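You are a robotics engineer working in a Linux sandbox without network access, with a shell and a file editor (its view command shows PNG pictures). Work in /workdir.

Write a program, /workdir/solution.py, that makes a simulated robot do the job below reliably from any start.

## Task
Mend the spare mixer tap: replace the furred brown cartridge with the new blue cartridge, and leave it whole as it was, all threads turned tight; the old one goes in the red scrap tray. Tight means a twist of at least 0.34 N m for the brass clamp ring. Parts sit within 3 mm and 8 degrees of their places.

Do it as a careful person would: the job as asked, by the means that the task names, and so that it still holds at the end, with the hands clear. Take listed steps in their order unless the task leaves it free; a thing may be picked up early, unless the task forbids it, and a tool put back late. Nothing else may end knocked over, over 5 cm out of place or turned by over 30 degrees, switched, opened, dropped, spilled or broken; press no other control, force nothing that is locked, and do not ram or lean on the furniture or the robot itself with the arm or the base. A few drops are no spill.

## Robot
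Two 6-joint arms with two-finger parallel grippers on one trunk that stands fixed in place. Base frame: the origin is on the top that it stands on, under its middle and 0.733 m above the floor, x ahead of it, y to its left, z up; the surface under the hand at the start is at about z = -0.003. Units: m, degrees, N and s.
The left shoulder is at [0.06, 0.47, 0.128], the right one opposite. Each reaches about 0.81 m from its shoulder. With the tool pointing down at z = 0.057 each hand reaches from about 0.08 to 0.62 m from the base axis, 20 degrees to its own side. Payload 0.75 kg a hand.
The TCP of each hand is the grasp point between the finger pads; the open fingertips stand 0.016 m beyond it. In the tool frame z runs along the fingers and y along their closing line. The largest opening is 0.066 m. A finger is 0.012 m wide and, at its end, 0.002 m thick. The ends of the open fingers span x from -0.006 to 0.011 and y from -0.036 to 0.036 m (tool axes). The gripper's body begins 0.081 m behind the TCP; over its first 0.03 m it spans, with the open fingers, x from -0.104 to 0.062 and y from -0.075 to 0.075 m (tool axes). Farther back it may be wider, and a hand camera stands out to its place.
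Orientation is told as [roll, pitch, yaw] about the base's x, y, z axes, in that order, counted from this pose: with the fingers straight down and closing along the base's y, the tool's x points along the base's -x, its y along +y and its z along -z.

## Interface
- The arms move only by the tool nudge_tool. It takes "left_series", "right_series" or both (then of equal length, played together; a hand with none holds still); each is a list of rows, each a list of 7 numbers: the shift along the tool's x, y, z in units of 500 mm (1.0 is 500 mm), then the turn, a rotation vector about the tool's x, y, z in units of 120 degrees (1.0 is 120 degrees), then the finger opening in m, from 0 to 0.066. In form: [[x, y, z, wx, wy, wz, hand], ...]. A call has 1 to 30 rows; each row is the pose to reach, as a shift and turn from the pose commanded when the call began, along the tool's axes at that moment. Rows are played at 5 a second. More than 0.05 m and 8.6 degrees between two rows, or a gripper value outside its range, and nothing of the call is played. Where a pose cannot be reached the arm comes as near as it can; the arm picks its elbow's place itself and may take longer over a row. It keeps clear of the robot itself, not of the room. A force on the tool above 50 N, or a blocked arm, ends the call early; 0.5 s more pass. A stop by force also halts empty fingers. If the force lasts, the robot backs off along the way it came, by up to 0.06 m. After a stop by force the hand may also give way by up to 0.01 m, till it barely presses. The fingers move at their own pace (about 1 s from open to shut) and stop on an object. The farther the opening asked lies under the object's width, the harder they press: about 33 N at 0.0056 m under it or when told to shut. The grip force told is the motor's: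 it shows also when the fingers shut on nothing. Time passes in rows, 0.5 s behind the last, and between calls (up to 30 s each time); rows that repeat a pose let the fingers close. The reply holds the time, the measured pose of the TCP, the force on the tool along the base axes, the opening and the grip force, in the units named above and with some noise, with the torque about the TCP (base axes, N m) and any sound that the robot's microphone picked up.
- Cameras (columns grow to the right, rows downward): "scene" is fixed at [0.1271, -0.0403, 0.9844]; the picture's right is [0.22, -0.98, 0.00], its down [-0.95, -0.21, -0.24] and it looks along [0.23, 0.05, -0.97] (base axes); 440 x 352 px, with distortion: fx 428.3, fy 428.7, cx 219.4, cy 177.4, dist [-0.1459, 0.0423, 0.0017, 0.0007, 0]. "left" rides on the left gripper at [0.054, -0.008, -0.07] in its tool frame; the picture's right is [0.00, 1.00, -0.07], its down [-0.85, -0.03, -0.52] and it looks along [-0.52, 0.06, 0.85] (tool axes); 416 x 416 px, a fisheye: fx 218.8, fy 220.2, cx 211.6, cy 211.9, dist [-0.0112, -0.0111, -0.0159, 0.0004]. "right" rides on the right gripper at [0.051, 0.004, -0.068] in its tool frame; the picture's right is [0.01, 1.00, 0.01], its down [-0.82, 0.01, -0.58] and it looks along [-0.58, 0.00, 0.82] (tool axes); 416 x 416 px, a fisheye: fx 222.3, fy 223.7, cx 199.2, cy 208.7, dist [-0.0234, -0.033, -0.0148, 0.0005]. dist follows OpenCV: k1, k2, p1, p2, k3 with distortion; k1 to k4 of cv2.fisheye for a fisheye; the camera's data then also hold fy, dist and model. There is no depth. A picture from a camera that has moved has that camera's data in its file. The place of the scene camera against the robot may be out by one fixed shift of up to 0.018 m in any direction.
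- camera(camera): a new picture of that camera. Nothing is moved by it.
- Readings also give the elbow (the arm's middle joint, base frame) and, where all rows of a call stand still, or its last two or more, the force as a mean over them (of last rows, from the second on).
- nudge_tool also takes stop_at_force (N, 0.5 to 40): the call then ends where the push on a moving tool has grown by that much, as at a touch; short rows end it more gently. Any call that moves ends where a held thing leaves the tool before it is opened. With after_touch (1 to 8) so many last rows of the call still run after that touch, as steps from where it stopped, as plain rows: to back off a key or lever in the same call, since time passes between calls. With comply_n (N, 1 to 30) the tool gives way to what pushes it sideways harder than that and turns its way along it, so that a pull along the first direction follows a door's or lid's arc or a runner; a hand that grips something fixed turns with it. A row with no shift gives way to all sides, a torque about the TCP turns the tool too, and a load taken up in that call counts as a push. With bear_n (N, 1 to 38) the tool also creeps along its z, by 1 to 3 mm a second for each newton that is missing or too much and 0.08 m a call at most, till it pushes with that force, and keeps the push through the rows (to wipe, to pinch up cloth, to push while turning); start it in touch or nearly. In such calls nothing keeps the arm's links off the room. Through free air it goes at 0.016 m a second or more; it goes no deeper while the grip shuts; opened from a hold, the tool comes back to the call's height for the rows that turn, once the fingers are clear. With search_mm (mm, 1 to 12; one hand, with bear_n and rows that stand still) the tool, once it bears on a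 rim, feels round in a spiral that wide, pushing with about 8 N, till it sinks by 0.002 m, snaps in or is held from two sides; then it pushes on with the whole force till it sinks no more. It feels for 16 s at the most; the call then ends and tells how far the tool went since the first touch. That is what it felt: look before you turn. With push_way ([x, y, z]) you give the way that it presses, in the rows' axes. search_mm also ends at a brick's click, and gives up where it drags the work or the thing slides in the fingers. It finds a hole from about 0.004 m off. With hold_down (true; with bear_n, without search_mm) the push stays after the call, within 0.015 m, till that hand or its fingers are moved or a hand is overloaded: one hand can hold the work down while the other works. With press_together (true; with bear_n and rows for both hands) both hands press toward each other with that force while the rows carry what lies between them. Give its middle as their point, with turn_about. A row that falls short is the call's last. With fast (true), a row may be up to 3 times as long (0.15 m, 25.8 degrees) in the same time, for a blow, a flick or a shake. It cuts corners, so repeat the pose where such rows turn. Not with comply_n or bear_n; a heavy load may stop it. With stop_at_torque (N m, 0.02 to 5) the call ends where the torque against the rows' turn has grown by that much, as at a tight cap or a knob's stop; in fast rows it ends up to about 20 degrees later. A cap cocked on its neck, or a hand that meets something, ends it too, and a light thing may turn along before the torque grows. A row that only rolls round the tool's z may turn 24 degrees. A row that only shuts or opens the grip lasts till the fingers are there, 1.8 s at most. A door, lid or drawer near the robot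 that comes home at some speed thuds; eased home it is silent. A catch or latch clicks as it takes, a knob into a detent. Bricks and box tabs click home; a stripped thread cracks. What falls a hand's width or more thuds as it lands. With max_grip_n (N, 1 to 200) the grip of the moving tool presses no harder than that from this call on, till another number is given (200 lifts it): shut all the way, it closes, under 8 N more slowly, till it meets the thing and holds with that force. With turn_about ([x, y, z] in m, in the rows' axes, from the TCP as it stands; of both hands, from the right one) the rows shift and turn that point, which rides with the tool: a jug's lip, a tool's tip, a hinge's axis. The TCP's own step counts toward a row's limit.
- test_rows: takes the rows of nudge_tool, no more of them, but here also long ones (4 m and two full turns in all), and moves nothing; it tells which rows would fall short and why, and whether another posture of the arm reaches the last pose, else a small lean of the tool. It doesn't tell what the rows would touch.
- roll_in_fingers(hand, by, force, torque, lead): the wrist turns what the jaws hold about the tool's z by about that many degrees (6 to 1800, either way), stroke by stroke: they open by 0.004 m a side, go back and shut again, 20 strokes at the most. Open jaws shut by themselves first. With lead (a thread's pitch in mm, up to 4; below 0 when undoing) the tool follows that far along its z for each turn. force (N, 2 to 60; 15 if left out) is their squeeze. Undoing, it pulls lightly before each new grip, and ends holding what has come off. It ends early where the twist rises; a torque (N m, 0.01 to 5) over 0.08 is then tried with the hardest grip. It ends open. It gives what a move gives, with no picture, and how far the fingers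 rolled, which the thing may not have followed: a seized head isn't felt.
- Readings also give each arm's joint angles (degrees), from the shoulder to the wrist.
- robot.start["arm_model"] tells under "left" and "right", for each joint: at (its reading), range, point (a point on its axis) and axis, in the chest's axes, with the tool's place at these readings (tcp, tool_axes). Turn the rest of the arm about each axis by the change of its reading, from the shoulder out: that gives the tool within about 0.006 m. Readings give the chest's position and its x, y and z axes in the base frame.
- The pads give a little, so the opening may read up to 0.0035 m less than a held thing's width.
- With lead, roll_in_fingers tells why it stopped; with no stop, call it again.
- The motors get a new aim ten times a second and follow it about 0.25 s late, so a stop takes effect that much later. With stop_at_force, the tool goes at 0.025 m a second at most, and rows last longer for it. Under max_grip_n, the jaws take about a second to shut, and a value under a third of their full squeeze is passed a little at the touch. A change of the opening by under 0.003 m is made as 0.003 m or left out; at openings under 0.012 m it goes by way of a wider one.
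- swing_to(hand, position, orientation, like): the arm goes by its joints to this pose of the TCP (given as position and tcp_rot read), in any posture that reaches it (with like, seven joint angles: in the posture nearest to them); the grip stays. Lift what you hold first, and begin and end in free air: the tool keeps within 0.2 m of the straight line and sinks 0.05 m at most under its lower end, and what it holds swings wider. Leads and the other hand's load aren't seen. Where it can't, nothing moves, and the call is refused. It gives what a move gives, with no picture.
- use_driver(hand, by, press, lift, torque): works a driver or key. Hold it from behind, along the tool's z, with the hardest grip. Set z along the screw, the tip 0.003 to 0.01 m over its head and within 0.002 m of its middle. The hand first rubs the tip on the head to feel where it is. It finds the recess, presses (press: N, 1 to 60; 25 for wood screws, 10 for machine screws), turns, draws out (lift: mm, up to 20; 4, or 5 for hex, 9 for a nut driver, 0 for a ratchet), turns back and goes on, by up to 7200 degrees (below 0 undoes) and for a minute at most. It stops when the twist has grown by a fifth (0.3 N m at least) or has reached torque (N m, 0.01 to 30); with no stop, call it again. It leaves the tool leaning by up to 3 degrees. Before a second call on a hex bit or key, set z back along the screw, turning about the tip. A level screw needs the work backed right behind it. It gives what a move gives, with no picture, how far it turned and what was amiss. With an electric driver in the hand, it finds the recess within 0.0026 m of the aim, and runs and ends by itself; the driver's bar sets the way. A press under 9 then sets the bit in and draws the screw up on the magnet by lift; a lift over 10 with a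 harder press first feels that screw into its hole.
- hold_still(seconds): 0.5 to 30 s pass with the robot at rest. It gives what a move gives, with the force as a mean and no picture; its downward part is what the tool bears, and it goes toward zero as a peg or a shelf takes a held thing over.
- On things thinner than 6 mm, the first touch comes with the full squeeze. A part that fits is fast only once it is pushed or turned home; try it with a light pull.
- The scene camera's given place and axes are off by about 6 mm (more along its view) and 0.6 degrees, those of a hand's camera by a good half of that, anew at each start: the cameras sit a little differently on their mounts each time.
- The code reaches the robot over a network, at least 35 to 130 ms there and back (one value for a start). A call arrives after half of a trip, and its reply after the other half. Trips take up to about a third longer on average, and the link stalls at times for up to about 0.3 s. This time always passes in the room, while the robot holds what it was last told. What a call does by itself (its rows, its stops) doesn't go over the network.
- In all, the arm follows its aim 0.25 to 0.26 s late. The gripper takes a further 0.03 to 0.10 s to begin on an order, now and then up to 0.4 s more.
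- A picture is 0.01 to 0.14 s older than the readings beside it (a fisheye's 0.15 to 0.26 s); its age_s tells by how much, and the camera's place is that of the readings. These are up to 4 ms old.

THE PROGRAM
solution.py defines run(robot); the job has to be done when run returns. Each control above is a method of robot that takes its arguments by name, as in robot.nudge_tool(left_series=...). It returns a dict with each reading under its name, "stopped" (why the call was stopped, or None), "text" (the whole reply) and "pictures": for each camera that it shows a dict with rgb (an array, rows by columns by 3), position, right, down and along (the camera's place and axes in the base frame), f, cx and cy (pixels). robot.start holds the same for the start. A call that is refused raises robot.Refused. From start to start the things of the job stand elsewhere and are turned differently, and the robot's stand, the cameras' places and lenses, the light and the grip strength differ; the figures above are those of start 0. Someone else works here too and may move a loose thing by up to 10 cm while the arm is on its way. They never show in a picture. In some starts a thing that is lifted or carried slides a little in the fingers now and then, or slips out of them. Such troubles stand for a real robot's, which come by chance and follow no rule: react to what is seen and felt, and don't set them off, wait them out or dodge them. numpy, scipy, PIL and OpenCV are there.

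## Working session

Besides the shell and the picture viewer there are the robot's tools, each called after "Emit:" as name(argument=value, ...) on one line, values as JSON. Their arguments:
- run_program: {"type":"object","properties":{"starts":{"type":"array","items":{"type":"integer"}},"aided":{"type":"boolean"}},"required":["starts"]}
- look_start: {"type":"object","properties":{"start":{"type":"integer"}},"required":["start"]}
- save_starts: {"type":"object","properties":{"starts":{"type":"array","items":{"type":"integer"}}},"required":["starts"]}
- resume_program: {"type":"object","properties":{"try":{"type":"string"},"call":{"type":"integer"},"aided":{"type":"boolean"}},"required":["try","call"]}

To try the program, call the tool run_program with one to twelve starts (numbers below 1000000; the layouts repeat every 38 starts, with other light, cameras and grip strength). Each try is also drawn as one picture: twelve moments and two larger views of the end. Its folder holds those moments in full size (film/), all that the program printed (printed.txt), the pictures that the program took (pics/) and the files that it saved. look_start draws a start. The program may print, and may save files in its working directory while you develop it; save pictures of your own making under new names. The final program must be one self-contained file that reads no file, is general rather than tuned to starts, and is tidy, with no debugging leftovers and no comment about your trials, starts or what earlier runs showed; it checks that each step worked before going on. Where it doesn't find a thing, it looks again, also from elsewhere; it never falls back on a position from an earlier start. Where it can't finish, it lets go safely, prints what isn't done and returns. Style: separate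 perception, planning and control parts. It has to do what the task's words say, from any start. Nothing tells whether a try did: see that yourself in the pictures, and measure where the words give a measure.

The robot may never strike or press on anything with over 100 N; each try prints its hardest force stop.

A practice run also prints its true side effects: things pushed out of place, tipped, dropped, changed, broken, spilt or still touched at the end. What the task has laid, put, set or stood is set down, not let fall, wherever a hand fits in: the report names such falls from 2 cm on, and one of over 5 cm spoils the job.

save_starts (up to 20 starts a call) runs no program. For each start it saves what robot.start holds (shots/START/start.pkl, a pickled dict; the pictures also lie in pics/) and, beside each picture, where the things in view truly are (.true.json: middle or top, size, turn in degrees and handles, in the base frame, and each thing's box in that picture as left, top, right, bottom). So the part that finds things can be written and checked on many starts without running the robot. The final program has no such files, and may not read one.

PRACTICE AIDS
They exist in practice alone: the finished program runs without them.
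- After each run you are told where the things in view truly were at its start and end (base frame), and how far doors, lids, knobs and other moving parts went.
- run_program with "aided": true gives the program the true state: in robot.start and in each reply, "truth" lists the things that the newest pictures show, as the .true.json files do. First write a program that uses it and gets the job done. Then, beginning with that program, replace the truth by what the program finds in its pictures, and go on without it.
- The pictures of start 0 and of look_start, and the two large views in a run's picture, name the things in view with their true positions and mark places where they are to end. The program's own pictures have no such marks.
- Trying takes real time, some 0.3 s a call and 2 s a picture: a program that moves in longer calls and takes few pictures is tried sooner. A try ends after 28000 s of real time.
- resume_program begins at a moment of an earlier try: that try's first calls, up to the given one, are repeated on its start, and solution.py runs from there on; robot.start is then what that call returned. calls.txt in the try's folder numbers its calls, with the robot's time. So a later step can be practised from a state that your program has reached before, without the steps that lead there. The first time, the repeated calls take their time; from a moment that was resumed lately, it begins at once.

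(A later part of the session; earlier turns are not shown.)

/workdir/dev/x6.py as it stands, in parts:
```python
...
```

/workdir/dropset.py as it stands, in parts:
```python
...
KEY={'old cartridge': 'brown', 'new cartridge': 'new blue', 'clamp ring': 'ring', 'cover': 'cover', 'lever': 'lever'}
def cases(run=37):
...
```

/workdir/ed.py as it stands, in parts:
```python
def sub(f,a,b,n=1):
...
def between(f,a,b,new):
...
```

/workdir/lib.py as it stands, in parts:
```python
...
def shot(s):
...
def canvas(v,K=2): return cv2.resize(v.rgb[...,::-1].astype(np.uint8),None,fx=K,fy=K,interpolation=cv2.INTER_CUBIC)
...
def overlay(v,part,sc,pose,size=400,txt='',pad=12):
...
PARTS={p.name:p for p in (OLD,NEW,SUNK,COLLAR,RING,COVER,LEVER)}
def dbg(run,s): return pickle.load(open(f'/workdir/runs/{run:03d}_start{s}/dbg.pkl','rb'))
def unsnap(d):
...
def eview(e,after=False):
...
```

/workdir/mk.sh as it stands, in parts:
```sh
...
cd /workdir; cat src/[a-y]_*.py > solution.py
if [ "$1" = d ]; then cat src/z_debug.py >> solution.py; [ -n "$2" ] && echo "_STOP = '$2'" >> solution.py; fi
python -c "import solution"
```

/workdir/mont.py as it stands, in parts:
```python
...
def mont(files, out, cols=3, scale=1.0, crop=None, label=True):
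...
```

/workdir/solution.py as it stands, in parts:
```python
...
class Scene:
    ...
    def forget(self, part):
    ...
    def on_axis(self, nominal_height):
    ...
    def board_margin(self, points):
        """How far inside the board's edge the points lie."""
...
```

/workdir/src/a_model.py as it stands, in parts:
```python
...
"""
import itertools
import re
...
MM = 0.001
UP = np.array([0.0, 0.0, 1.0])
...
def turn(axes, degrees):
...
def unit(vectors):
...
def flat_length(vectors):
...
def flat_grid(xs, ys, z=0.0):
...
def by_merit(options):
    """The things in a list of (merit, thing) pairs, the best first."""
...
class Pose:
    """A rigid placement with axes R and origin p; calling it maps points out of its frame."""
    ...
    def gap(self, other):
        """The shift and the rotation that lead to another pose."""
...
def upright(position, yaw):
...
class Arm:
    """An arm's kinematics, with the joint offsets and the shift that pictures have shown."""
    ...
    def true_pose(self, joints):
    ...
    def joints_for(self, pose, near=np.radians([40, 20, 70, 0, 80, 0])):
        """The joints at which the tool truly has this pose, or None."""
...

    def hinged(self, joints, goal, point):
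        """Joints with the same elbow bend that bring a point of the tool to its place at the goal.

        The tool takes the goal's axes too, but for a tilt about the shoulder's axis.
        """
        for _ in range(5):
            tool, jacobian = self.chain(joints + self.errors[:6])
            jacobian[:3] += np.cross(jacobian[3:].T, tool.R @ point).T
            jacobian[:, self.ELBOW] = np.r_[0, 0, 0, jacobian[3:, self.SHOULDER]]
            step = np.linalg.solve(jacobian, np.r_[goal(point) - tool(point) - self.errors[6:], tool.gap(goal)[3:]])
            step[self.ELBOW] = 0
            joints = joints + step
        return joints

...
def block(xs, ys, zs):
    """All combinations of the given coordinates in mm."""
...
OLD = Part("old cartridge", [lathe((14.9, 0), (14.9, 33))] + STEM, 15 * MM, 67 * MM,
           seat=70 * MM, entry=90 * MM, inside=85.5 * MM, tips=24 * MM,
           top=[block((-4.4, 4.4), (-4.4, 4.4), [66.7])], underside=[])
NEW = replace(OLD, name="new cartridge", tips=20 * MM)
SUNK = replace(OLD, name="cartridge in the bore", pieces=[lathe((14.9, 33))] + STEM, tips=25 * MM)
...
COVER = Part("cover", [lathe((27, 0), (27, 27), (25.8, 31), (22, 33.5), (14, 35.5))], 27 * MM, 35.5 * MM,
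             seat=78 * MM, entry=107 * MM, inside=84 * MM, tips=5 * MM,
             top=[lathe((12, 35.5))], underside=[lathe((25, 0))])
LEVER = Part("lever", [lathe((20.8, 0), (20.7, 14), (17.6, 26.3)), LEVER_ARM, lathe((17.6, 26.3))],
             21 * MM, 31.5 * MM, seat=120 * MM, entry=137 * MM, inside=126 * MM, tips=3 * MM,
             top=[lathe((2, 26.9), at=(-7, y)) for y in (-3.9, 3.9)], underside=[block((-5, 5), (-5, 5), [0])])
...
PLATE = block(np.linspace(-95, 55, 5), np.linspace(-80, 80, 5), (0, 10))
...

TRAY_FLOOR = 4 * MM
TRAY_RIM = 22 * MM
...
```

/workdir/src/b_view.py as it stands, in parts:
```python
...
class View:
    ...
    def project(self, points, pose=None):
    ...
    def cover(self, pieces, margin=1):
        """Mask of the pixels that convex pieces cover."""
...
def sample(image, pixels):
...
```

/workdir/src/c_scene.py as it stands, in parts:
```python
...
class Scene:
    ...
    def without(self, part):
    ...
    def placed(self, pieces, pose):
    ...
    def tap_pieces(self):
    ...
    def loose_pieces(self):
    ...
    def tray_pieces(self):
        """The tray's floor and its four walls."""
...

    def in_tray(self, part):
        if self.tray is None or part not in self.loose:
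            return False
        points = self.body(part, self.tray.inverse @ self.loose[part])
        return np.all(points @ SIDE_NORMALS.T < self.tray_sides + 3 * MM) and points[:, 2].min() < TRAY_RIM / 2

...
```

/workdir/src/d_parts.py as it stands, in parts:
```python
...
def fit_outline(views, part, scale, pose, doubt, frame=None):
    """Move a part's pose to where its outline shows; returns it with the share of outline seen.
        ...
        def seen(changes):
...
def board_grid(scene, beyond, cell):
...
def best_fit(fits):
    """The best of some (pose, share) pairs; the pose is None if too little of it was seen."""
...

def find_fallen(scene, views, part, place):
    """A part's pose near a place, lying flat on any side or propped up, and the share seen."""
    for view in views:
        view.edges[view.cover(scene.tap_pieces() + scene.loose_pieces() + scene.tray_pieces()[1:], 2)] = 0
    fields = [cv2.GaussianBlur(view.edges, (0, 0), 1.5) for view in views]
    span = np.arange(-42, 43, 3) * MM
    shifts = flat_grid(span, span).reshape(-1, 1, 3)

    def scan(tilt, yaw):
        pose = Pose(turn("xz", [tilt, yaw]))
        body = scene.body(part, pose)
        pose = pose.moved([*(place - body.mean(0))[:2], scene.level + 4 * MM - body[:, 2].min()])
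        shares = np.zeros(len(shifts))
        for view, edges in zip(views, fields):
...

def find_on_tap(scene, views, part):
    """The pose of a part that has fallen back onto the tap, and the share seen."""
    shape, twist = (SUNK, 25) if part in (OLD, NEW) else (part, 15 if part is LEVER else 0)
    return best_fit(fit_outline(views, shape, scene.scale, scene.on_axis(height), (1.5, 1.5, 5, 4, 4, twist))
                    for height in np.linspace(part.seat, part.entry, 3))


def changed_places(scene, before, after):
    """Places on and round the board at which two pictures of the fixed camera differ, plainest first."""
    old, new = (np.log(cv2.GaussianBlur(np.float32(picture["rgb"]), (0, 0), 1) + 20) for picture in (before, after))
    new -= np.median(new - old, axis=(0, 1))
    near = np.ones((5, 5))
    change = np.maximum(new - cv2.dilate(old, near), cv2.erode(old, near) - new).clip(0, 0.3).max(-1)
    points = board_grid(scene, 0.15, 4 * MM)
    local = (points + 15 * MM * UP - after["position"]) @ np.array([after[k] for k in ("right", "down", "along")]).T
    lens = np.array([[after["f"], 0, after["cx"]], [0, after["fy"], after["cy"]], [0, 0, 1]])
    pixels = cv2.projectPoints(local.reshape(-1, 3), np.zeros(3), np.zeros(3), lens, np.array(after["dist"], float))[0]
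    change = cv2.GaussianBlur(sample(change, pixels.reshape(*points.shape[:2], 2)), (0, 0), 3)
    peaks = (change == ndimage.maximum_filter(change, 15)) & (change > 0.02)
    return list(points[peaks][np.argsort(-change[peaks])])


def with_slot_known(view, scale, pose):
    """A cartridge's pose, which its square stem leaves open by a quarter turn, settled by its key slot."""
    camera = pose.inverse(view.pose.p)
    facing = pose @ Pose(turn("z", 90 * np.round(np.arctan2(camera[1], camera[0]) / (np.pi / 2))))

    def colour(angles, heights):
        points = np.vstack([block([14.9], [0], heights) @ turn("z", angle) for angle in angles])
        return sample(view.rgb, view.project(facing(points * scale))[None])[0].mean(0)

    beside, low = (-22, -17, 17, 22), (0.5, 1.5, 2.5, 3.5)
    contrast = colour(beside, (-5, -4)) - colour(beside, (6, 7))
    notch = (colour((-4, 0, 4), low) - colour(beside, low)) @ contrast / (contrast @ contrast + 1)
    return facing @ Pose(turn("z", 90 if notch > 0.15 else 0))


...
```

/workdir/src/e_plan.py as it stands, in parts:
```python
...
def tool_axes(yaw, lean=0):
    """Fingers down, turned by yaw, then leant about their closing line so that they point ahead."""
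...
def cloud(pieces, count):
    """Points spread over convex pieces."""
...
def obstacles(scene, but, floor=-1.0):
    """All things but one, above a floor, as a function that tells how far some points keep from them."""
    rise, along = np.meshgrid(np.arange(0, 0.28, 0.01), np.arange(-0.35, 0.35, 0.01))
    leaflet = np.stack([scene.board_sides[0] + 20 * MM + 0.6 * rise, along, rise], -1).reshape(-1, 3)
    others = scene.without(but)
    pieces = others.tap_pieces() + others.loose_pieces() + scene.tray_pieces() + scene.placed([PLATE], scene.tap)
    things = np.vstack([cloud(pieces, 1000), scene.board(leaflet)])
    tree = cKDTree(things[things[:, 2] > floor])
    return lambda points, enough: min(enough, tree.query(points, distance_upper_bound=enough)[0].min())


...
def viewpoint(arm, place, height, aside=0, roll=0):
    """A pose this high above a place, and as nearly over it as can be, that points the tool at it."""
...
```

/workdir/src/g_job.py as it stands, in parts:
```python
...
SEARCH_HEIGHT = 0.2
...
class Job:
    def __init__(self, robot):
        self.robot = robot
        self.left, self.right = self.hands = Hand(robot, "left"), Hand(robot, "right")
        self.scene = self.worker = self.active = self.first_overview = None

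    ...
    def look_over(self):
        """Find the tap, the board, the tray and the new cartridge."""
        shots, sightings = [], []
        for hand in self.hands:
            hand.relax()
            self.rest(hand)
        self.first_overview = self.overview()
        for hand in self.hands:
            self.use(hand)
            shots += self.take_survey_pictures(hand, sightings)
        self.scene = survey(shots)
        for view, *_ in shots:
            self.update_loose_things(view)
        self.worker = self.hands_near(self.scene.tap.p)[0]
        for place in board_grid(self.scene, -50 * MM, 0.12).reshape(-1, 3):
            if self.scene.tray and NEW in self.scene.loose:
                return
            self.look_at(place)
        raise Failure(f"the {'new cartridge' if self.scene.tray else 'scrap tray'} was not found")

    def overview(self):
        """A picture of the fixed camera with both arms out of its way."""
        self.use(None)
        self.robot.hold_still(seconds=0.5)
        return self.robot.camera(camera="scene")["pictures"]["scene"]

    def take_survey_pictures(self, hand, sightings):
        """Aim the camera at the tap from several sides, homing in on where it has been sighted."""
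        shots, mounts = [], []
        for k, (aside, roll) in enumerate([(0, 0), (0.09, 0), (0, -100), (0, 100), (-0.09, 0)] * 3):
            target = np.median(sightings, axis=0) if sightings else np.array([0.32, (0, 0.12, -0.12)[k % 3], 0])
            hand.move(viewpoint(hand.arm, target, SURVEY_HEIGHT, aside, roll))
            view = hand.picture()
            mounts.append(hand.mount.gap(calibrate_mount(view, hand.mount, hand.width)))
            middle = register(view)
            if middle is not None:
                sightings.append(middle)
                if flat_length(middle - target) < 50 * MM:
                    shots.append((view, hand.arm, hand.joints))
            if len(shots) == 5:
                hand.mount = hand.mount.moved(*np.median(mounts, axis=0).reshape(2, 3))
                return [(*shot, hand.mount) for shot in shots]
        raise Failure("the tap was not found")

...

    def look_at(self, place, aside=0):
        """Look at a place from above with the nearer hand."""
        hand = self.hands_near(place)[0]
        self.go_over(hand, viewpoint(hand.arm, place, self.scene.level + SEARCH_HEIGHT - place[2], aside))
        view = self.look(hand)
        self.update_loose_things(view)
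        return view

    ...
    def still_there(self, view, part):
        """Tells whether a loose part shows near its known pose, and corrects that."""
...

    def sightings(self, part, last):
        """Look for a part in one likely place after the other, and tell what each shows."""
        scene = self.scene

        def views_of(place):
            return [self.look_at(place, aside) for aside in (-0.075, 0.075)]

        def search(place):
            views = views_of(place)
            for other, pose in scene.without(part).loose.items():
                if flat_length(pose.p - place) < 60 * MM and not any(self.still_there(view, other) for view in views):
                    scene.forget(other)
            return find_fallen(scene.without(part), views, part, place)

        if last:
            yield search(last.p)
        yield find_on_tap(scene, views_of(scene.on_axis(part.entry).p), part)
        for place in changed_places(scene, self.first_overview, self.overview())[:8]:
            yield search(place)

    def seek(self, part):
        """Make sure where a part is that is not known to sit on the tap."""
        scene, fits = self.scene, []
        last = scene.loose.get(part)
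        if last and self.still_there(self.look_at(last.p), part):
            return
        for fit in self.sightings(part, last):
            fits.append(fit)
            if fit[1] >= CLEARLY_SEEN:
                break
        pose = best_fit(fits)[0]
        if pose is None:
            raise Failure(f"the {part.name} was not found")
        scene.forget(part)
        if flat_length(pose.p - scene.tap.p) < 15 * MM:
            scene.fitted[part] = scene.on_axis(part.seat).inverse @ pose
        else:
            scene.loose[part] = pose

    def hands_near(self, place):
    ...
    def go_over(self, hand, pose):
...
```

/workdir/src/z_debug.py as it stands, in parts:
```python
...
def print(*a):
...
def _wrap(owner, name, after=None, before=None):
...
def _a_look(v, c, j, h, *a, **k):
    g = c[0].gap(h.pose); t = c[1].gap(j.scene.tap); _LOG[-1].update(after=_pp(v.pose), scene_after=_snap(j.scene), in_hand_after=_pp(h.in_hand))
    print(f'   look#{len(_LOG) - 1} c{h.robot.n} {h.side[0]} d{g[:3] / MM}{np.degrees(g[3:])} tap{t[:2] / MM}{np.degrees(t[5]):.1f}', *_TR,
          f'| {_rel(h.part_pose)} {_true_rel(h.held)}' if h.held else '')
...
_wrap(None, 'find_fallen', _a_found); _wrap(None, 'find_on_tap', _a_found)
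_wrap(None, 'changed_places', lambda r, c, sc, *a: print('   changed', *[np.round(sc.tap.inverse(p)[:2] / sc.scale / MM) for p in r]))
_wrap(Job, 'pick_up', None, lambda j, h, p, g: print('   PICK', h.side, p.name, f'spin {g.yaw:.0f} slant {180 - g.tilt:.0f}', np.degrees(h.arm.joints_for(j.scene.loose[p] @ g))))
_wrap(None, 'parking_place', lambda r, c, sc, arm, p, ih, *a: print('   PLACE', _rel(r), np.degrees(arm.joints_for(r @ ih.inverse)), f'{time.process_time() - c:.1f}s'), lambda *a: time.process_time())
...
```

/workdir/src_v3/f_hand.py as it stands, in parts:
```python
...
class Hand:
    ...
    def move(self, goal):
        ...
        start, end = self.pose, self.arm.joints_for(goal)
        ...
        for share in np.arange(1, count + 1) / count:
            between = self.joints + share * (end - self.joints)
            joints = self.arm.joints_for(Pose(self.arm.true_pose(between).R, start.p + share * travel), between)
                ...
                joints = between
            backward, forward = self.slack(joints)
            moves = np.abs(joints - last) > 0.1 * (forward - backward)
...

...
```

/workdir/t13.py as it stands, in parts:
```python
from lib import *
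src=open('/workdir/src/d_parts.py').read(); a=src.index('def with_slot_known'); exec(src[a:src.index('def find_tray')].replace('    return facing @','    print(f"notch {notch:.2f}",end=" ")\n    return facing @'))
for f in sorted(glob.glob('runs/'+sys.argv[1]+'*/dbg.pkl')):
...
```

View /workdir/v/f1.png

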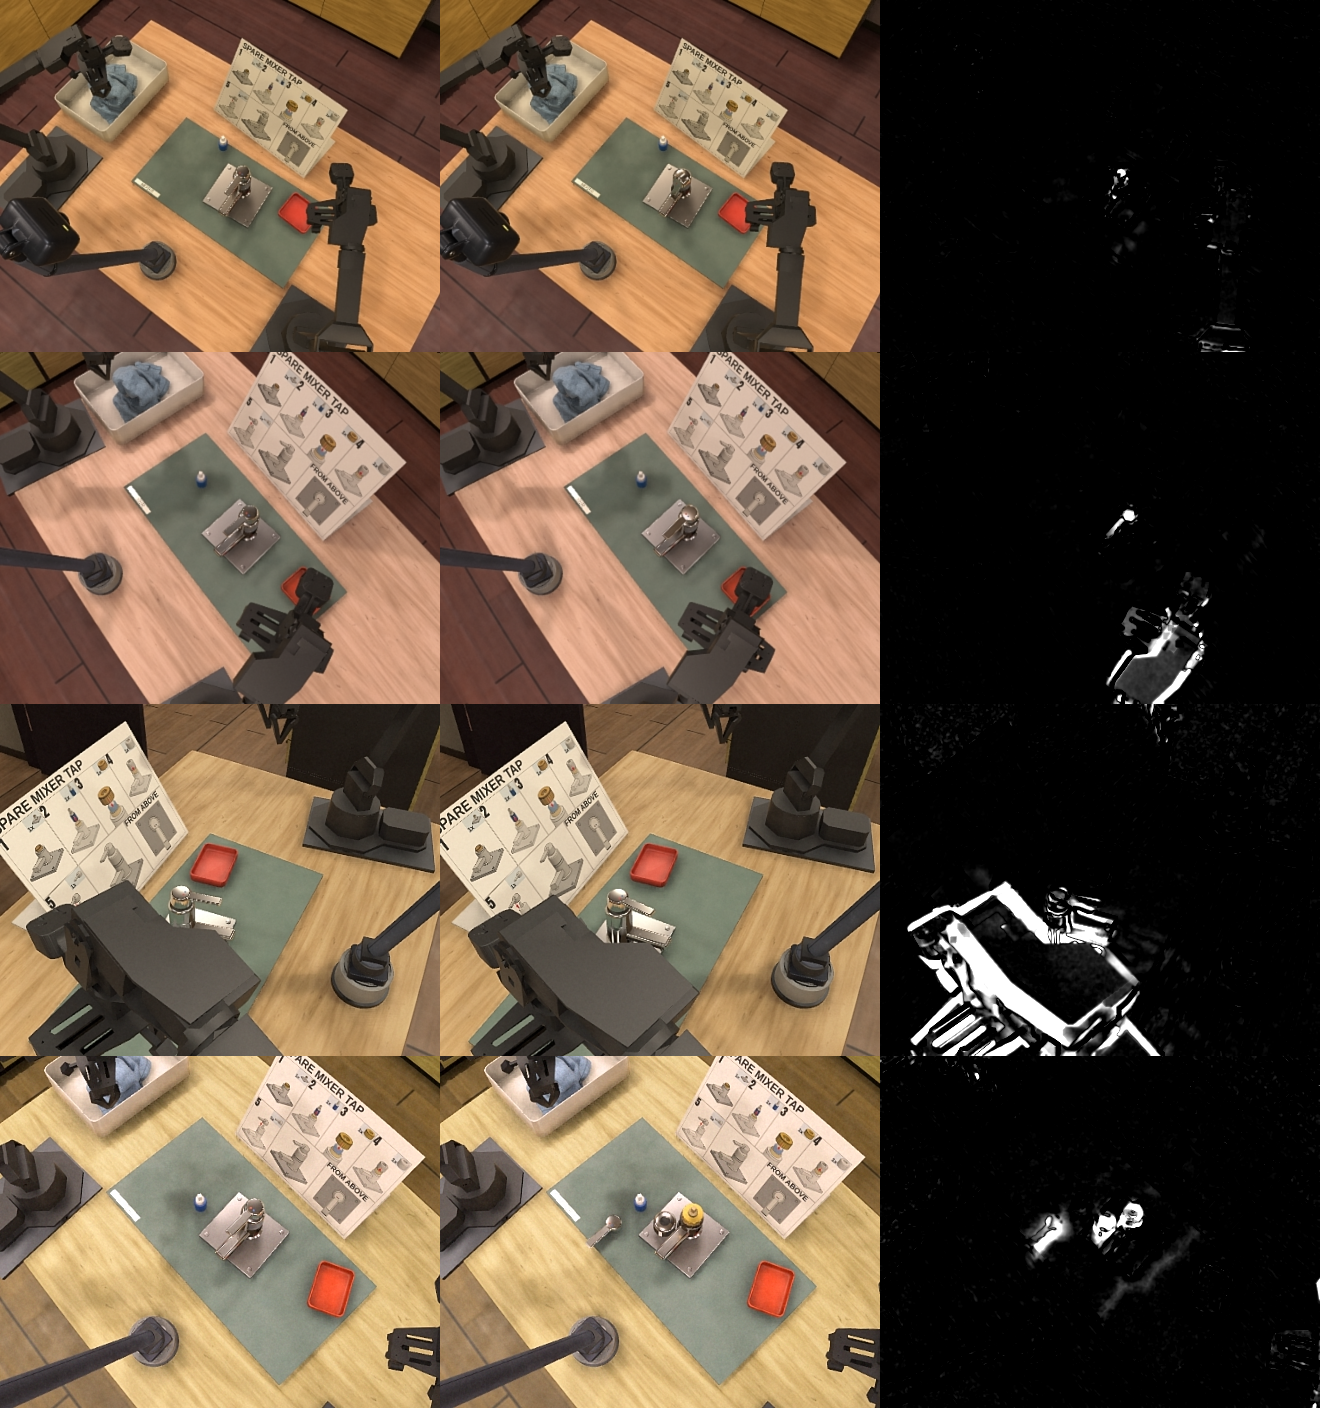

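```bash
cd /workdir && python - <<'E'
from lib import *
S=sorted(int(f.split('/')[1]) for f in glob.glob('shots/*/start.pkl'))
D={s:shot(s) for s in S}
print(' '.join(f"{s}:{np.round(D[s][0]['pictures']['scene']['position'],2)}" for s in S))
def arm_pts(a,q):
    link=Pose(); P=[]
    for r,ax,pt in zip(Rotation.from_rotvec(a.axes*(q-a.home)[:,None]).as_matrix(),a.axes,a.points):
        P.append(link(pt)); link=link@Pose(r,pt-r@pt)
    P.append((link@a.tool).p); P=np.array(P)
    return np.vstack([np.linspace(x,y,12) for x,y in zip(P,P[1:])])
for name,(r,b,z) in dict(now=(0.237,-27,0.29),a=(0.2,0,0.2),b=(0.18,45,0.2),c=(0.18,90,0.2),d=(0.18,135,0.2),e=(0.18,-90,0.2),f=(0.18,-135,0.2),g=(0.4,10,0.22),h=(0.3,170,0.2)).items():
    hid=[];out=[]
    for s in S:
        d,T=D[s]; pic=d['pictures']['scene']; c=np.array(pic['position']); t=T['mixer work board']
        G=upright(t['centre'],t['yaw'])(flat_grid(np.linspace(-.3,.3,25),np.linspace(-.145,.145,12)).reshape(-1,3)); P=[]
        for side,o in (('left',1),('right',-1)):
            a=Arm(d,side); q=a.joints_for(Pose(tool_axes(0),a.points[1]*[1,1,0]+[r,0,z])); q[0]=-np.radians(b); P.append(arm_pts(a,q))
        P=np.vstack(P)-c; U=unit(G-c); dist=np.linalg.norm(np.cross(U[:,None],P[None]),axis=-1); hid.append((dist.min(1)<0.065).mean())
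        l=(G-c)@np.array([pic[k] for k in('right','down','along')]).T; uv=l[:,:2]/l[:,2:]*pic['f']; out.append((np.abs(uv)>[228,180]).any(1).mean())
    print(name,np.mean(hid).round(2),np.sort(hid)[-6:],np.sort(out)[-6:])
E
```

```text
0:[ 0.13 -0.04  0.98] 1:[0.06 0.08 0.96] 2:[ 0.02 -0.16  1.03] 3:[-0.03 -0.22  1.28] 4:[-0.19 -0.35  0.79] 5:[-1.27 -1.89  1.14] 6:[ 0.11 -0.81  0.36] 7:[ 0.19 -0.61  0.69] 8:[0.06 0.43 0.79] 9:[-0.14  0.35  0.78] 10:[0.08 0.03 0.99] 11:[ 0.16 -0.02  0.96] 12:[ 0.05 -0.07  1.11] 13:[-0.23 -0.29  0.69] 14:[-0.09 -0.33  1.26] 15:[ 0.18 -0.33  0.97] 16:[0.15 0.51 0.73] 17:[ 0.05 -0.15  0.96] 18:[0.05 0.1  0.96] 19:[ 0.03 -0.1   0.94] 20:[-0.01 -0.62  0.86] 21:[0.06 0.02 0.94] 22:[0.09 0.21 0.96] 23:[-0.17  0.86  1.36] 24:[ 0.14 -0.16  0.98] 25:[ 0.   -0.26  1.26] 26:[ 0.1  -0.07  0.98] 27:[0.18 0.62 0.68] 28:[-0.12 -0.33  0.94] 29:[ 0.16 -0.04  0.99] 30:[ 0.08 -0.02  1.1 ] 31:[ 0.08 -0.09  0.91] 32:[-0.31 -0.55  0.43] 33:[-0.76  1.35  1.32] 34:[-0.32 -0.52  0.46] 35:[0.04 0.03 0.98] 36:[ 0.14 -0.08  0.93] 37:[-0.29 -0.36  0.62] 38:[0.12 0.15 0.97] 39:[ 0.11 -0.02  0.98]
now 0.1 [0.36 0.38 0.38 0.62 0.81 0.93] [0.02 0.03 0.07 0.08 0.11 0.13]
a 0.06 [0.23 0.3  0.32 0.43 0.51 0.52] [0.02 0.03 0.07 0.08 0.11 0.13]
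b 0.06 [0.08 0.1  0.11 0.35 0.64 0.97] [0.02 0.03 0.07 0.08 0.11 0.13]
c 0.05 [0.14 0.14 0.15 0.19 0.3  0.59] [0.02 0.03 0.07 0.08 0.11 0.13]
d 0.05 [0.16 0.19 0.22 0.27 0.29 0.35] [0.02 0.03 0.07 0.08 0.11 0.13]
e 0.09 [0.3  0.31 0.31 0.4  0.43 0.7 ] [0.02 0.03 0.07 0.08 0.11 0.13]
f 0.09 [0.12 0.31 0.58 0.69 0.75 0.78] [0.02 0.03 0.07 0.08 0.11 0.13]
g 0.04 [0.17 0.2  0.24 0.26 0.27 0.44] [0.02 0.03 0.07 0.08 0.11 0.13]
h 0.08 [0.04 0.06 0.51 0.7  0.72 1.  ] [0.02 0.03 0.07 0.08 0.11 0.13]
```

```bash
cd /workdir && python - <<'E'
from ed import *
sub('a_model.py','''    def hinged(self''','''    def brought_to(self, joints, position):
        """Joints near these, and within their limits, that put the tool at a position with the least turning."""
        goal, weights = Pose(self.true_pose(joints).R, position), np.repeat([50, 1], 3)
        low, high = self.limits + np.radians([[4], [-4]])
        return least_squares(lambda x: np.r_[weights * self.true_pose(x).gap(goal), 0.15 * (x - joints)],
                             np.clip(joints, low, high), bounds=(low, high), xtol=1e-4).x

    def hinged(self''')
between('f_hand.py','            between = self.joints + share','            backward, forward','''            joints = self.arm.brought_to(self.joints + share * (end - self.joints), start.p + share * travel)
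''')
between('d_parts.py','def changed_places(','def with_slot_known(','''def cluttered_places(scene, view):
    """Places on and round the board where edges of all directions meet, as (density, place) pairs."""
    points = board_grid(scene, 0.12, 2 * MM)
    edges = sample(unexplained_edges(scene, view), view.project(points + 20 * MM * UP))
    edges *= flat_length(edges)[..., None] ** 2
    density = cv2.GaussianBlur(flat_length(edges), (0, 0), 9) - flat_length(cv2.GaussianBlur(edges, (0, 0), 9))
    peaks = (density == ndimage.maximum_filter(density, 31)) & (density > 0.005)
    return list(zip(density[peaks], points[peaks]))


''')
sub('d_parts.py','''def find_fallen(''','''def unexplained_edges(scene, view):
    """A view's edges but for those of the known things."""
    lines = list(scene.edges()[0].reshape(-1, 4, 3))
    known = scene.tap_pieces() + scene.loose_pieces() + scene.tray_pieces()[1:] + scene.leaflet_pieces() + lines
    return view.edges * ~(view.cover(known, 2) | ndimage.binary_dilation(view.hidden, iterations=3))[..., None]


def find_fallen(''')
between('d_parts.py','''    for view in views:
        view.edges[view.cover''','    span = np.arange(-42','''    views = [copy.copy(view) for view in views]
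    for view in views:
        view.edges = unexplained_edges(scene, view)
    fields = [cv2.GaussianBlur(view.edges, (0, 0), 1.5) for view in views]
''')
sub('a_model.py','import itertools','import copy\nimport itertools')
sub('c_scene.py','''    def in_tray(self''','''    def leaflet_pieces(self):
        """Tiles of the slope behind the board on which the leaflet may stand."""
        slope = self.board @ Pose(turn("y", 31), [self.board_sides[0] + 20 * MM, 0, 0])
        return [slope(block([0], (y, y + 70), (z, z + 110))) for y in range(-350, 350, 70) for z in (0, 110, 220)]

    def in_tray(self''')
between('e_plan.py','    rise, along = np.meshgrid','    tree = cKDTree','''    others = scene.without(but)
    pieces = others.tap_pieces() + others.loose_pieces() + scene.tray_pieces() + scene.placed([PLATE], scene.tap)
    things = np.vstack([cloud(pieces, 1000), cloud(scene.leaflet_pieces(), 100)])
''')
E
cat > fset.py <<'E'
from dropset import *
def searches(runs,ontap=False):
    for r in runs:
        for f in sorted(glob.glob(f'runs/{r:03d}*/dbg.pkl')):
            L=pickle.load(open(f,'rb'))['log']; s=int(f.split('start')[1].split('/')[0])
            for i,e in enumerate(L):
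                if 'search' in e and (e['search'][1] is None)==ontap:
                    name,place,sc=e['search']; t=next((t for x in (e,L[i-1]) for n,t in x['truth'].items() if KEY[name] in n),None)
                    yield f'{r}/{s}#{i}',PARTS[name],L[i-1:i+1],t,place,unsnap(sc)
E
cat > t15.py <<'E'
from fset import *
from multiprocessing import Pool
C=list(searches(map(int,sys.argv[1:])))
def f(i):
    n,part,es,t,place,sc=C[i]; vs=[eview(e,True) for e in es]
    pose,sh=find_fallen(sc,vs,part,place); d=flat_length(np.array(t['centre'])-place)/MM if t else 999
    return overlay(vs[0],part,sc.scale,pose,190,f"{n} {d:.0f} {sh:.2f}")
import lib; lib.JUST_SEEN=0
with Pool(2) as p: ims=p.map(f,range(len(C)),1)
mont(ims,'v/f1.png',7)
E
export OMP_NUM_THREADS=1 OPENBLAS_NUM_THREADS=1; time python t15.py 38
```

```text
real	2m15.161s
user	4m18.868s
sys	0m7.110s
```

View /workdir/v/f1.png

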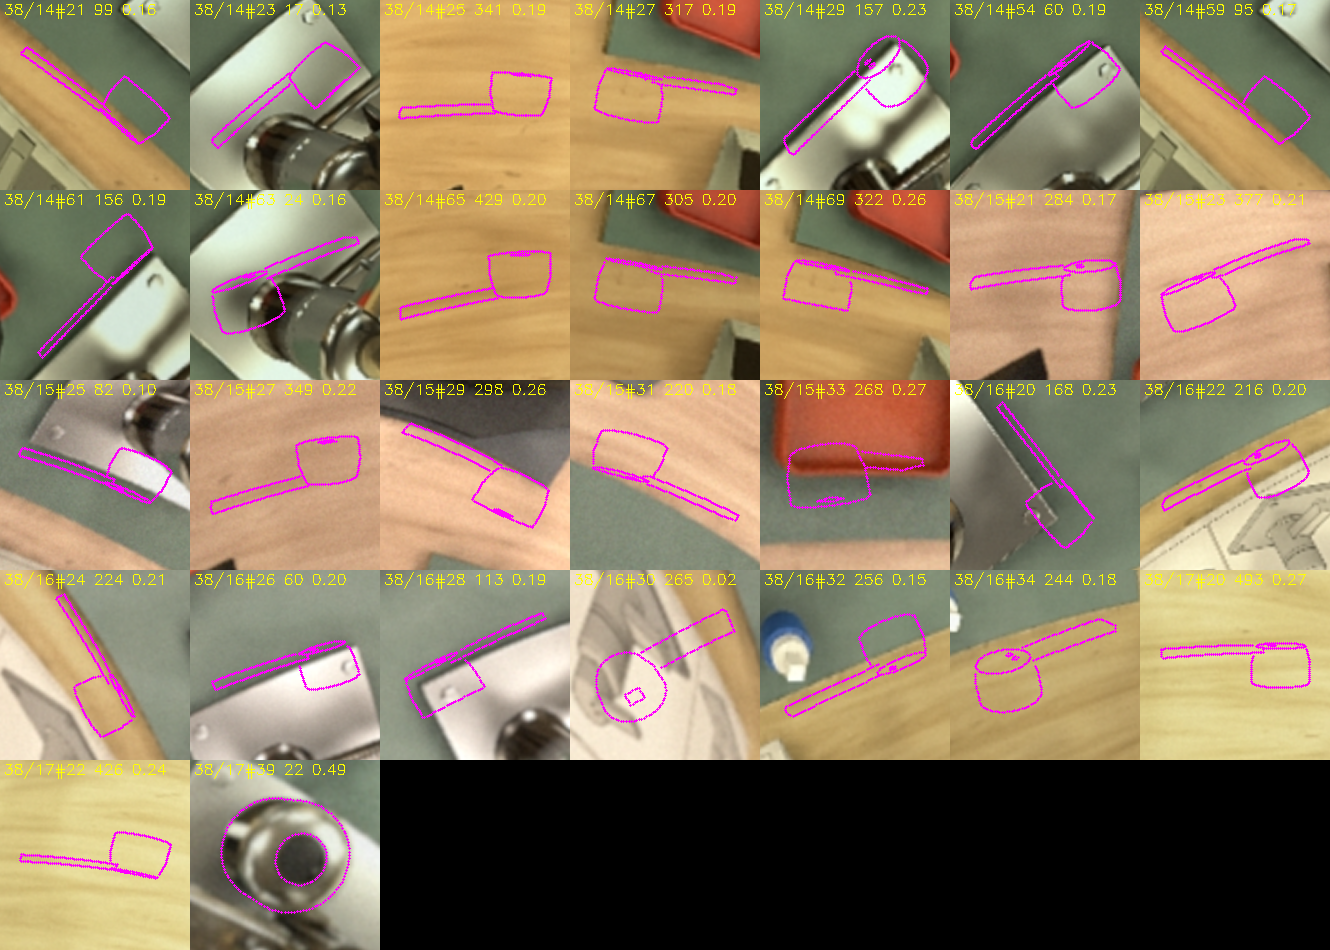

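```bash
cd /workdir && cat > t16.py <<'E'
from dropset import *
ims=[]
for s,part,es,t in sorted(cases(),key=lambda c:c[1].name):
    sc=unsnap(es[-1]['scene_after']); c=np.array(t['centre']); out=[]
    for e in es:
        v=eview(e,True); P=sorted(cluttered_places(sc.without(part),v),key=lambda p:-p[0])
        d=[flat_length(p-c) for _,p in P]; k=int(np.argmin(d)); out.append(f'rank {k}/{len(P)} d{d[k]/MM:.0f} {P[k][0]:.3f}')
    print(s,part.name,t['tilt'],*out)
    if part is COVER:
        im=canvas(v,1)
        for m,p in P[:9]: cv2.putText(im,f'{m*1000:.0f}',tuple((v.project(p+20*MM*UP)-[8,-4]).astype(int)),0,0.45,(255,0,255),1)
        ims.append(im)
mont(ims,'v/f1.png',3)
E
python t16.py
```

```text
14 clamp ring 90 rank 0/14 d18 0.080 rank 0/14 d22 0.089
15 clamp ring 180 rank 1/12 d3 0.085 rank 1/14 d3 0.101
16 clamp ring 0 rank 0/14 d5 0.091 rank 0/13 d4 0.114
17 clamp ring 0 rank 0/17 d8 0.087 rank 0/14 d16 0.062
18 clamp ring 180 rank 0/11 d7 0.098 rank 0/16 d19 0.121
19 clamp ring 0 rank 1/14 d3 0.068 rank 1/15 d11 0.096
21 clamp ring 180 rank 0/12 d24 0.083 rank 1/15 d5 0.083
14 cover 22 rank 0/12 d10 0.090 rank 0/14 d16 0.084
15 cover 0 rank 0/12 d5 0.081 rank 1/14 d16 0.087
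17 cover 131 rank 0/17 d6 0.074 rank 0/15 d11 0.077
18 cover 90 rank 0/12 d23 0.067 rank 0/14 d16 0.079
19 cover 0 rank 0/14 d21 0.113 rank 0/17 d7 0.110
21 cover 159 rank 0/13 d4 0.068 rank 1/16 d17 0.068
14 lever 8 rank 0/14 d46 0.063 rank 1/17 d30 0.048
15 lever 90 rank 0/11 d41 0.050 rank 3/15 d30 0.052
16 lever 176 rank 10/12 d119 0.008 rank 8/11 d51 0.014
17 lever 176 rank 1/14 d21 0.052 rank 3/14 d41 0.031
18 lever 176 rank 1/14 d47 0.055 rank 0/13 d30 0.078
19 lever 0 rank 7/15 d61 0.017 rank 11/20 d62 0.015
21 lever 0 rank 0/14 d32 0.067 rank 0/18 d23 0.090
14 new cartridge 90 rank 0/12 d27 0.067 rank 0/10 d30 0.066
15 new cartridge 90 rank 1/18 d3 0.051 rank 2/9 d4 0.045
16 new cartridge 90 rank 2/10 d10 0.055 rank 2/12 d9 0.054
17 new cartridge 123 rank 0/17 d41 0.104 rank 2/13 d16 0.080
18 new cartridge 90 rank 2/12 d6 0.049 rank 1/8 d4 0.052
19 new cartridge 90 rank 5/12 d29 0.045 rank 3/9 d32 0.055
21 new cartridge 90 rank 3/12 d7 0.047 rank 3/9 d7 0.052
14 old cartridge 90 rank 1/13 d30 0.078 rank 1/14 d11 0.069
15 old cartridge 90 rank 0/12 d78 0.107 rank 2/14 d76 0.098
16 old cartridge 90 rank 1/11 d25 0.075 rank 1/14 d22 0.062
17 old cartridge 90 rank 2/14 d21 0.040 rank 1/18 d26 0.061
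18 old cartridge 90 rank 0/14 d39 0.109 rank 1/13 d17 0.114
19 old cartridge 90 rank 1/14 d29 0.065 rank 1/15 d31 0.080
21 old cartridge 90 rank 0/12 d83 0.076 rank 0/17 d71 0.089
```

View /workdir/v/f1.png

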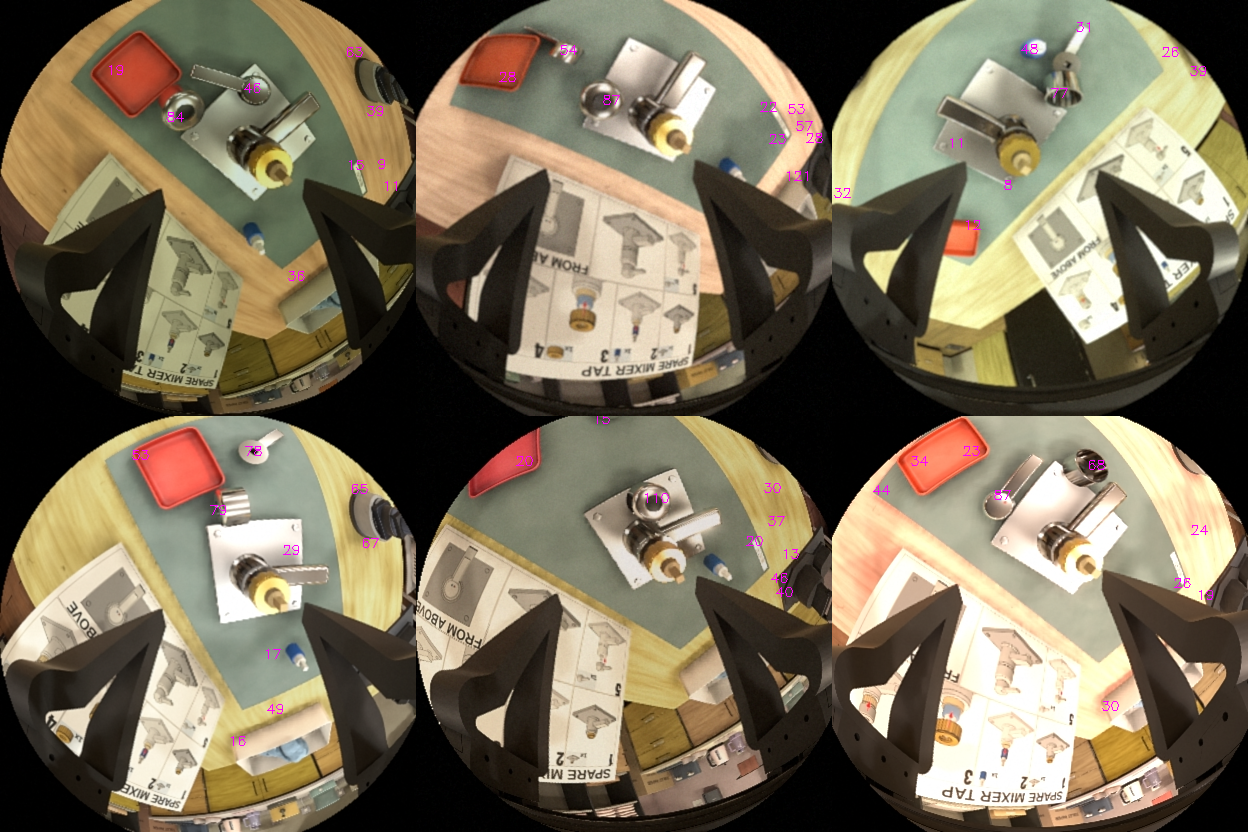

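```bash
cd /workdir && python - <<'E'
from ed import *
between('d_parts.py','def find_on_tap(','def with_slot_known(','''def find_on_tap(scene, views, part):
    """The pose of a part that has fallen back onto the tap, and the share seen."""
    shape = SUNK if part in (OLD, NEW) else part
    turns = {SUNK: (5, 5, 25), LEVER: (5, 10, 10)}.get(shape, (6, 6, 0))
    fits = []
    for height in np.linspace(part.seat, part.entry, 4):
        pose = fit_outline(views, shape, scene.scale, scene.on_axis(height), (2, 2, 4, *turns))[0]
        shares = [fit_outline([view], shape, scene.scale, pose, (0.7, 0.7, 1, 1, 1, 1))[1] for view in views]
        fits.append((pose, np.mean(shares)))
    return best_fit(fits)


def cluttered_places(scene, view):
    """Places on and round the board where unknown edges of all directions meet, as (merit, place) pairs."""
    points = board_grid(scene, np.array([0.05, 0.14, 0.14, 0.14]), 2 * MM)
    edges = sample(unexplained_edges(scene, view), view.project(points + 20 * MM * UP))
    edges *= flat_length(edges)[..., None] ** 2
    merit = cv2.GaussianBlur(flat_length(edges), (0, 0), 9) - flat_length(cv2.GaussianBlur(edges, (0, 0), 9))
    peaks = ((merit == ndimage.maximum_filter(merit, 31)) & (merit > 0.02)
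             & (flat_length(points - view.pose.p) < 0.22) & (flat_length(points) > TRUNK_ROOM))
    merit[scene.board_margin(points) < -10 * MM] /= 2
    return list(zip(merit[peaks], points[peaks]))


''')
sub('a_model.py','TRAY_FLOOR = 4','TRUNK_ROOM = 0.14\nTRAY_FLOOR = 4')
sub('g_job.py','''        self.robot = robot
''','')
sub('g_job.py',' = self.first_overview = None',' = None')
sub('g_job.py','''        self.first_overview = self.overview()
''','')
between('g_job.py','    def overview(self','    def take_survey_pictures','')
sub('g_job.py','board_grid(self.scene, -50 * MM, 0.12).reshape(-1, 3)','lookouts(self.scene)')
sub('g_job.py','''    def look_at(self, place, aside=0):
        """Look at a place from above with the nearer hand."""
        hand = self.hands_near(place)[0]
        self.go_over(hand, viewpoint(hand.arm, place, self.scene.level + SEARCH_HEIGHT - place[2], aside))
''','''    def look_at(self, place, slant=0):
        """Look at a place with the nearer hand, from above or slantwise from one side."""
        hand, height = self.hands_near(place)[0], self.scene.level + SEARCH_HEIGHT - place[2]
        self.go_over(hand, viewpoint(hand.arm, place, height, height * np.tan(np.radians(slant))))
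''')
between('g_job.py','    def sightings(self','    def seek(self','''    def sightings(self, part, last):
        """Look for a part in one likely place after the other, and tell what each shows."""
        scene, searched = self.scene, []

        def views_of(place):
            return [self.look_at(place, slant) for slant in (-20, 20)]

        def search(place):
            searched.append(place)
            views = views_of(place)
            for other, pose in scene.without(part).loose.items():
                if flat_length(pose.p - place) < 60 * MM and not any(self.still_there(view, other) for view in views):
                    scene.forget(other)
            return find_fallen(scene.without(part), views, part, place)

        def search_clutter(views, most):
            places = by_merit(option for view in views for option in cluttered_places(scene.without(part), view))
            fresh = (place for place in places if all(flat_length(place - old) > 35 * MM for old in searched))
            return map(search, itertools.islice(fresh, most))

        if last:
            yield search(last.p)
        near_tap = views_of(scene.on_axis(part.entry).p)
        yield find_on_tap(scene, near_tap, part)
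        yield from search_clutter(near_tap + [self.look_at(place) for place in lookouts(scene)], 8)

''')
open('src/e_plan.py','a').write('''

def lookouts(scene):
    """Places to look at so that the whole board has been seen."""
    ahead, left, behind, right = scene.board_sides - 60 * MM
    return scene.board([(x, y, 0) for y in np.linspace(left, -right, 4) for x in (ahead, -behind)])
''')
between('z_debug.py',"_wrap(None, 'changed_places'","_wrap(Job, 'pick_up'",'')
E
python - <<'E'
from lib import *
d=dbg(38,16); L=d['log']; a=Arm(d['start'],'left'); q0,q1=L[16]['joints'],L[17]['joints']
p0,p1=a.true_pose(q0).p,a.true_pose(q1).p; t=time.time()
for s in (0.2,0.5,0.8,1):
    b=q0+s*(q1-q0); q=a.brought_to(b,p0+s*(p1-p0)); print((a.true_pose(q).p-p0-s*(p1-p0))/MM,np.degrees(q))
print(time.time()-t)
E
./mk.sh d "take off the cover"; cat dev/x6.py >> solution.py
```

```text
[-0.01  0.04 -0.02] [ 70.61  42.96  34.46 -24.05 106.67   9.25]
[-0.06  0.09 -0.06] [ 55.29  45.2   25.83   5.33 111.91  -1.49]
[-0.03  0.03 -0.02] [ 40.52  43.37  34.24  34.24 106.48 -13.06]
[0. 0. 0.] [ 32.24  40.57  46.77  51.58  99.18 -27.62]
0.04398369789123535
```

Emit:
run_program(starts=[14,16,18,19], aided=true)

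```text
start 14: the program ran to its end; ended at 437 s after 343 calls; force stops 0; side effects: none; picture: runs/039_start14/film.png
truly, at the start (base frame, m): new blue cartridge middle [0.423, 0.055, 0.033], turned -28.0 degrees; chrome cover middle [0.328, -0.078, 0.097], turned -87.0 degrees; tap lever middle [0.296, -0.08, 0.138], turned -87.0 degrees; red scrap tray top [0.363, -0.269, 0.002], turned -96.0 degrees; red scrap tray middle [0.363, -0.269, 0.009], turned -96.0 degrees; spare mixer tap middle [0.297, -0.08, 0.045], turned -87.0 degrees; mixer work board middle [0.295, -0.062, -0.006], turned -91.0 degrees; mixer tap leaflet middle [0.59, -0.038, 0.113], turned -97.0 degrees
truly, at the end (base frame, m): new blue cartridge middle [0.423, 0.055, 0.033], turned -28.0 degrees; brass clamp ring middle [0.328, -0.078, 0.096], turned -87.0 degrees; chrome cover middle [0.205, 0.051, 0.017], turned -25.0 degrees; tap lever middle [0.221, -0.235, 0.015], turned -88.0 degrees; furred brown cartridge middle [0.328, -0.078, 0.105], turned -87.0 degrees; red scrap tray top [0.363, -0.269, 0.002], turned -96.0 degrees; mixer work board middle [0.295, -0.062, -0.006], turned -91.0 degrees; spare mixer tap middle [0.297, -0.08, 0.045], turned -87.0 degrees; blue pyjama top middle [0.377, 0.495, 0.026], its own corners (two of the hem, then the upper outer ends) [[0.38, 0.415, -0.004], [0.374, 0.488, -0.005], [0.477, 0.542, -0.005], [0.299, 0.441, -0.005]], the middle of its top edge [0.402, 0.578, -0.001], 21% lying open; pyjama basket middle [0.387, 0.491, 0.032], turned -1.0 degrees; red scrap tray middle [0.363, -0.269, 0.009], turned -96.0 degrees; mixer tap leaflet middle [0.59, -0.038, 0.113], turned -97.0 degrees
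Note: lever let fall.
Note: cover let fall.

start 16: the program ran to its end; ended at 1149 s after 475 calls; force stops 0; side effects: none; picture: runs/039_start16/film.png
truly, at the start (base frame, m): new blue cartridge middle [0.462, 0.153, 0.03], turned -129.0 degrees; chrome cover middle [0.355, 0.0, 0.088], turned -93.0 degrees; tap lever middle [0.326, 0.002, 0.125], turned -93.0 degrees; red scrap tray top [0.353, -0.212, 0.003], turned 88.0 degrees; spare mixer tap middle [0.327, 0.002, 0.041], turned -93.0 degrees; mixer work board middle [0.321, 0.013, -0.005], turned -102.0 degrees; red scrap tray middle [0.353, -0.212, 0.01], turned 88.0 degrees; mixer tap leaflet middle [0.589, -0.126, 0.129], turned -99.0 degrees
truly, at the end (base frame, m): new blue cartridge middle [0.529, 0.156, 0.006], turned -60.0 degrees; chrome cover middle [0.355, 0.0, 0.088], turned -93.0 degrees; tap lever middle [0.24, 0.131, 0.015], turned -92.0 degrees; furred brown cartridge middle [0.355, 0.0, 0.095], turned -93.0 degrees; red scrap tray top [0.353, -0.212, 0.003], turned 88.0 degrees; red scrap tray middle [0.353, -0.212, 0.01], turned 88.0 degrees; blue pyjama top middle [0.502, 0.546, 0.026], its own corners (two of the hem, then the upper outer ends) [[0.486, 0.468, -0.004], [0.496, 0.54, -0.004], [0.609, 0.57, -0.004], [0.414, 0.512, -0.004]], the middle of its top edge [0.545, 0.622, 0.0], 21% lying open; pyjama basket middle [0.51, 0.541, 0.031], turned -14.0 degrees; mixer tap leaflet middle [0.589, -0.126, 0.129], turned -99.0 degrees
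Note: lever let fall.
Stopped because the lever could not be brought to its place. Not done: take off the lever, take off the cover, undo the clamp ring

start 18: the program ran to its end; ended at 5059 s after 2591 calls; force stops 0; side effects: tap body was pushed out of place; picture: runs/039_start18/film.png
truly, at the start (base frame, m): new blue cartridge middle [0.3, 0.159, 0.034], turned -136.0 degrees; chrome cover middle [0.293, -0.04, 0.096], turned -118.0 degrees; tap lever middle [0.265, -0.025, 0.136], turned -118.0 degrees; red scrap tray top [0.279, -0.233, 0.004], turned 77.0 degrees; spare mixer tap middle [0.266, -0.025, 0.045], turned -118.0 degrees; mixer work board middle [0.271, -0.004, -0.005], turned -103.0 degrees; red scrap tray middle [0.279, -0.233, 0.011], turned 77.0 degrees; mixer tap leaflet middle [0.543, -0.024, 0.117], turned -101.0 degrees
truly, at the end (base frame, m): new blue cartridge middle [0.3, 0.158, 0.033], turned -136.0 degrees; brass clamp ring middle [0.343, -0.022, 0.096], turned -110.0 degrees; chrome cover middle [0.076, -0.065, 0.017], turned 110.0 degrees; tap lever middle [0.151, -0.137, 0.016], turned -90.0 degrees; furred brown cartridge middle [0.343, -0.022, 0.104], turned -114.0 degrees; red scrap tray top [0.279, -0.233, 0.004], turned 77.0 degrees; red scrap tray middle [0.279, -0.233, 0.011], turned 77.0 degrees; blue pyjama top middle [0.467, 0.523, 0.026], its own corners (two of the hem, then the upper outer ends) [[0.453, 0.445, -0.004], [0.462, 0.517, -0.004], [0.574, 0.549, -0.004], [0.38, 0.487, -0.004]], the middle of its top edge [0.509, 0.6, 0.0], 21% lying open; pyjama basket middle [0.475, 0.518, 0.033], turned -13.0 degrees; spare mixer tap middle [0.316, -0.01, 0.045], turned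 -114.0 degrees
Note: lever let fall.
Note: cover let fall.
DROP cover at [ 0.8  4.  77.5] y0.1 t2.0 
Note: cover dropped.
DROP cover at [ 0.8  6.  78.8] y0.2 t1.7 
Note: cover dropped.
DROP cover at [ 0.2  1.6 75.7] y-0.0 t1.4 
Note: cover dropped.
DROP cover at [  3.    2.2 100.5] y-0.3 t0.3 
Note: cover dropped.
DROP cover at [ 2.9 -0.1 74.2] y0.2 t4.4 
Note: cover dropped.
DROP cover at [ 0.4  0.6 74.5] y0.4 t2.3 
Note: cover dropped.
DROP cover at [  0.5   6.9 112.6] y-0.1 t2.2 
Note: cover dropped.
DROP cover at [-0.3  0.7 76.9] y0.1 t2.6 
Note: cover dropped.
Stopped because the cover could not be brought to its place. Not done: take off the cover, undo the clamp ring, lay the clamp ring

start 19: the program ran to its end; ended at 579 s after 217 calls; force stops 1, the hardest at 50 N; side effects: none; picture: runs/039_start19/film.png
truly, at the start (base frame, m): new blue cartridge middle [0.319, 0.125, 0.033], turned -105.0 degrees; chrome cover middle [0.384, -0.014, 0.095], turned -106.0 degrees; tap lever middle [0.354, -0.005, 0.134], turned -106.0 degrees; red scrap tray top [0.407, -0.27, 0.003], turned 141.0 degrees; spare mixer tap middle [0.355, -0.006, 0.044], turned -106.0 degrees; mixer work board middle [0.355, -0.033, -0.005], turned -89.0 degrees; red scrap tray middle [0.407, -0.27, 0.01], turned 141.0 degrees; mixer tap leaflet middle [0.634, -0.089, 0.127], turned -89.0 degrees
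truly, at the end (base frame, m): new blue cartridge middle [0.319, 0.125, 0.033], turned -105.0 degrees; chrome cover middle [0.383, -0.015, 0.095], turned -106.0 degrees; tap lever middle [0.37, -0.227, 0.027], turned 89.0 degrees; furred brown cartridge middle [0.383, -0.015, 0.102], turned -106.0 degrees; red scrap tray top [0.412, -0.276, 0.003], turned 140.0 degrees; red scrap tray middle [0.412, -0.276, 0.01], turned 140.0 degrees; blue pyjama top middle [0.427, 0.532, 0.027], its own corners (two of the hem, then the upper outer ends) [[0.438, 0.454, -0.003], [0.424, 0.525, -0.003], [0.521, 0.59, -0.004], [0.355, 0.471, -0.004]], the middle of its top edge [0.443, 0.618, 0.0], 20% lying open; pyjama basket middle [0.436, 0.53, 0.036], turned 5.0 degrees
Note: lever let fall.
Stopped because the left arm was stopped. Not done: take off the lever, take off the cover, undo the clamp ring, lay the clamp rin
```

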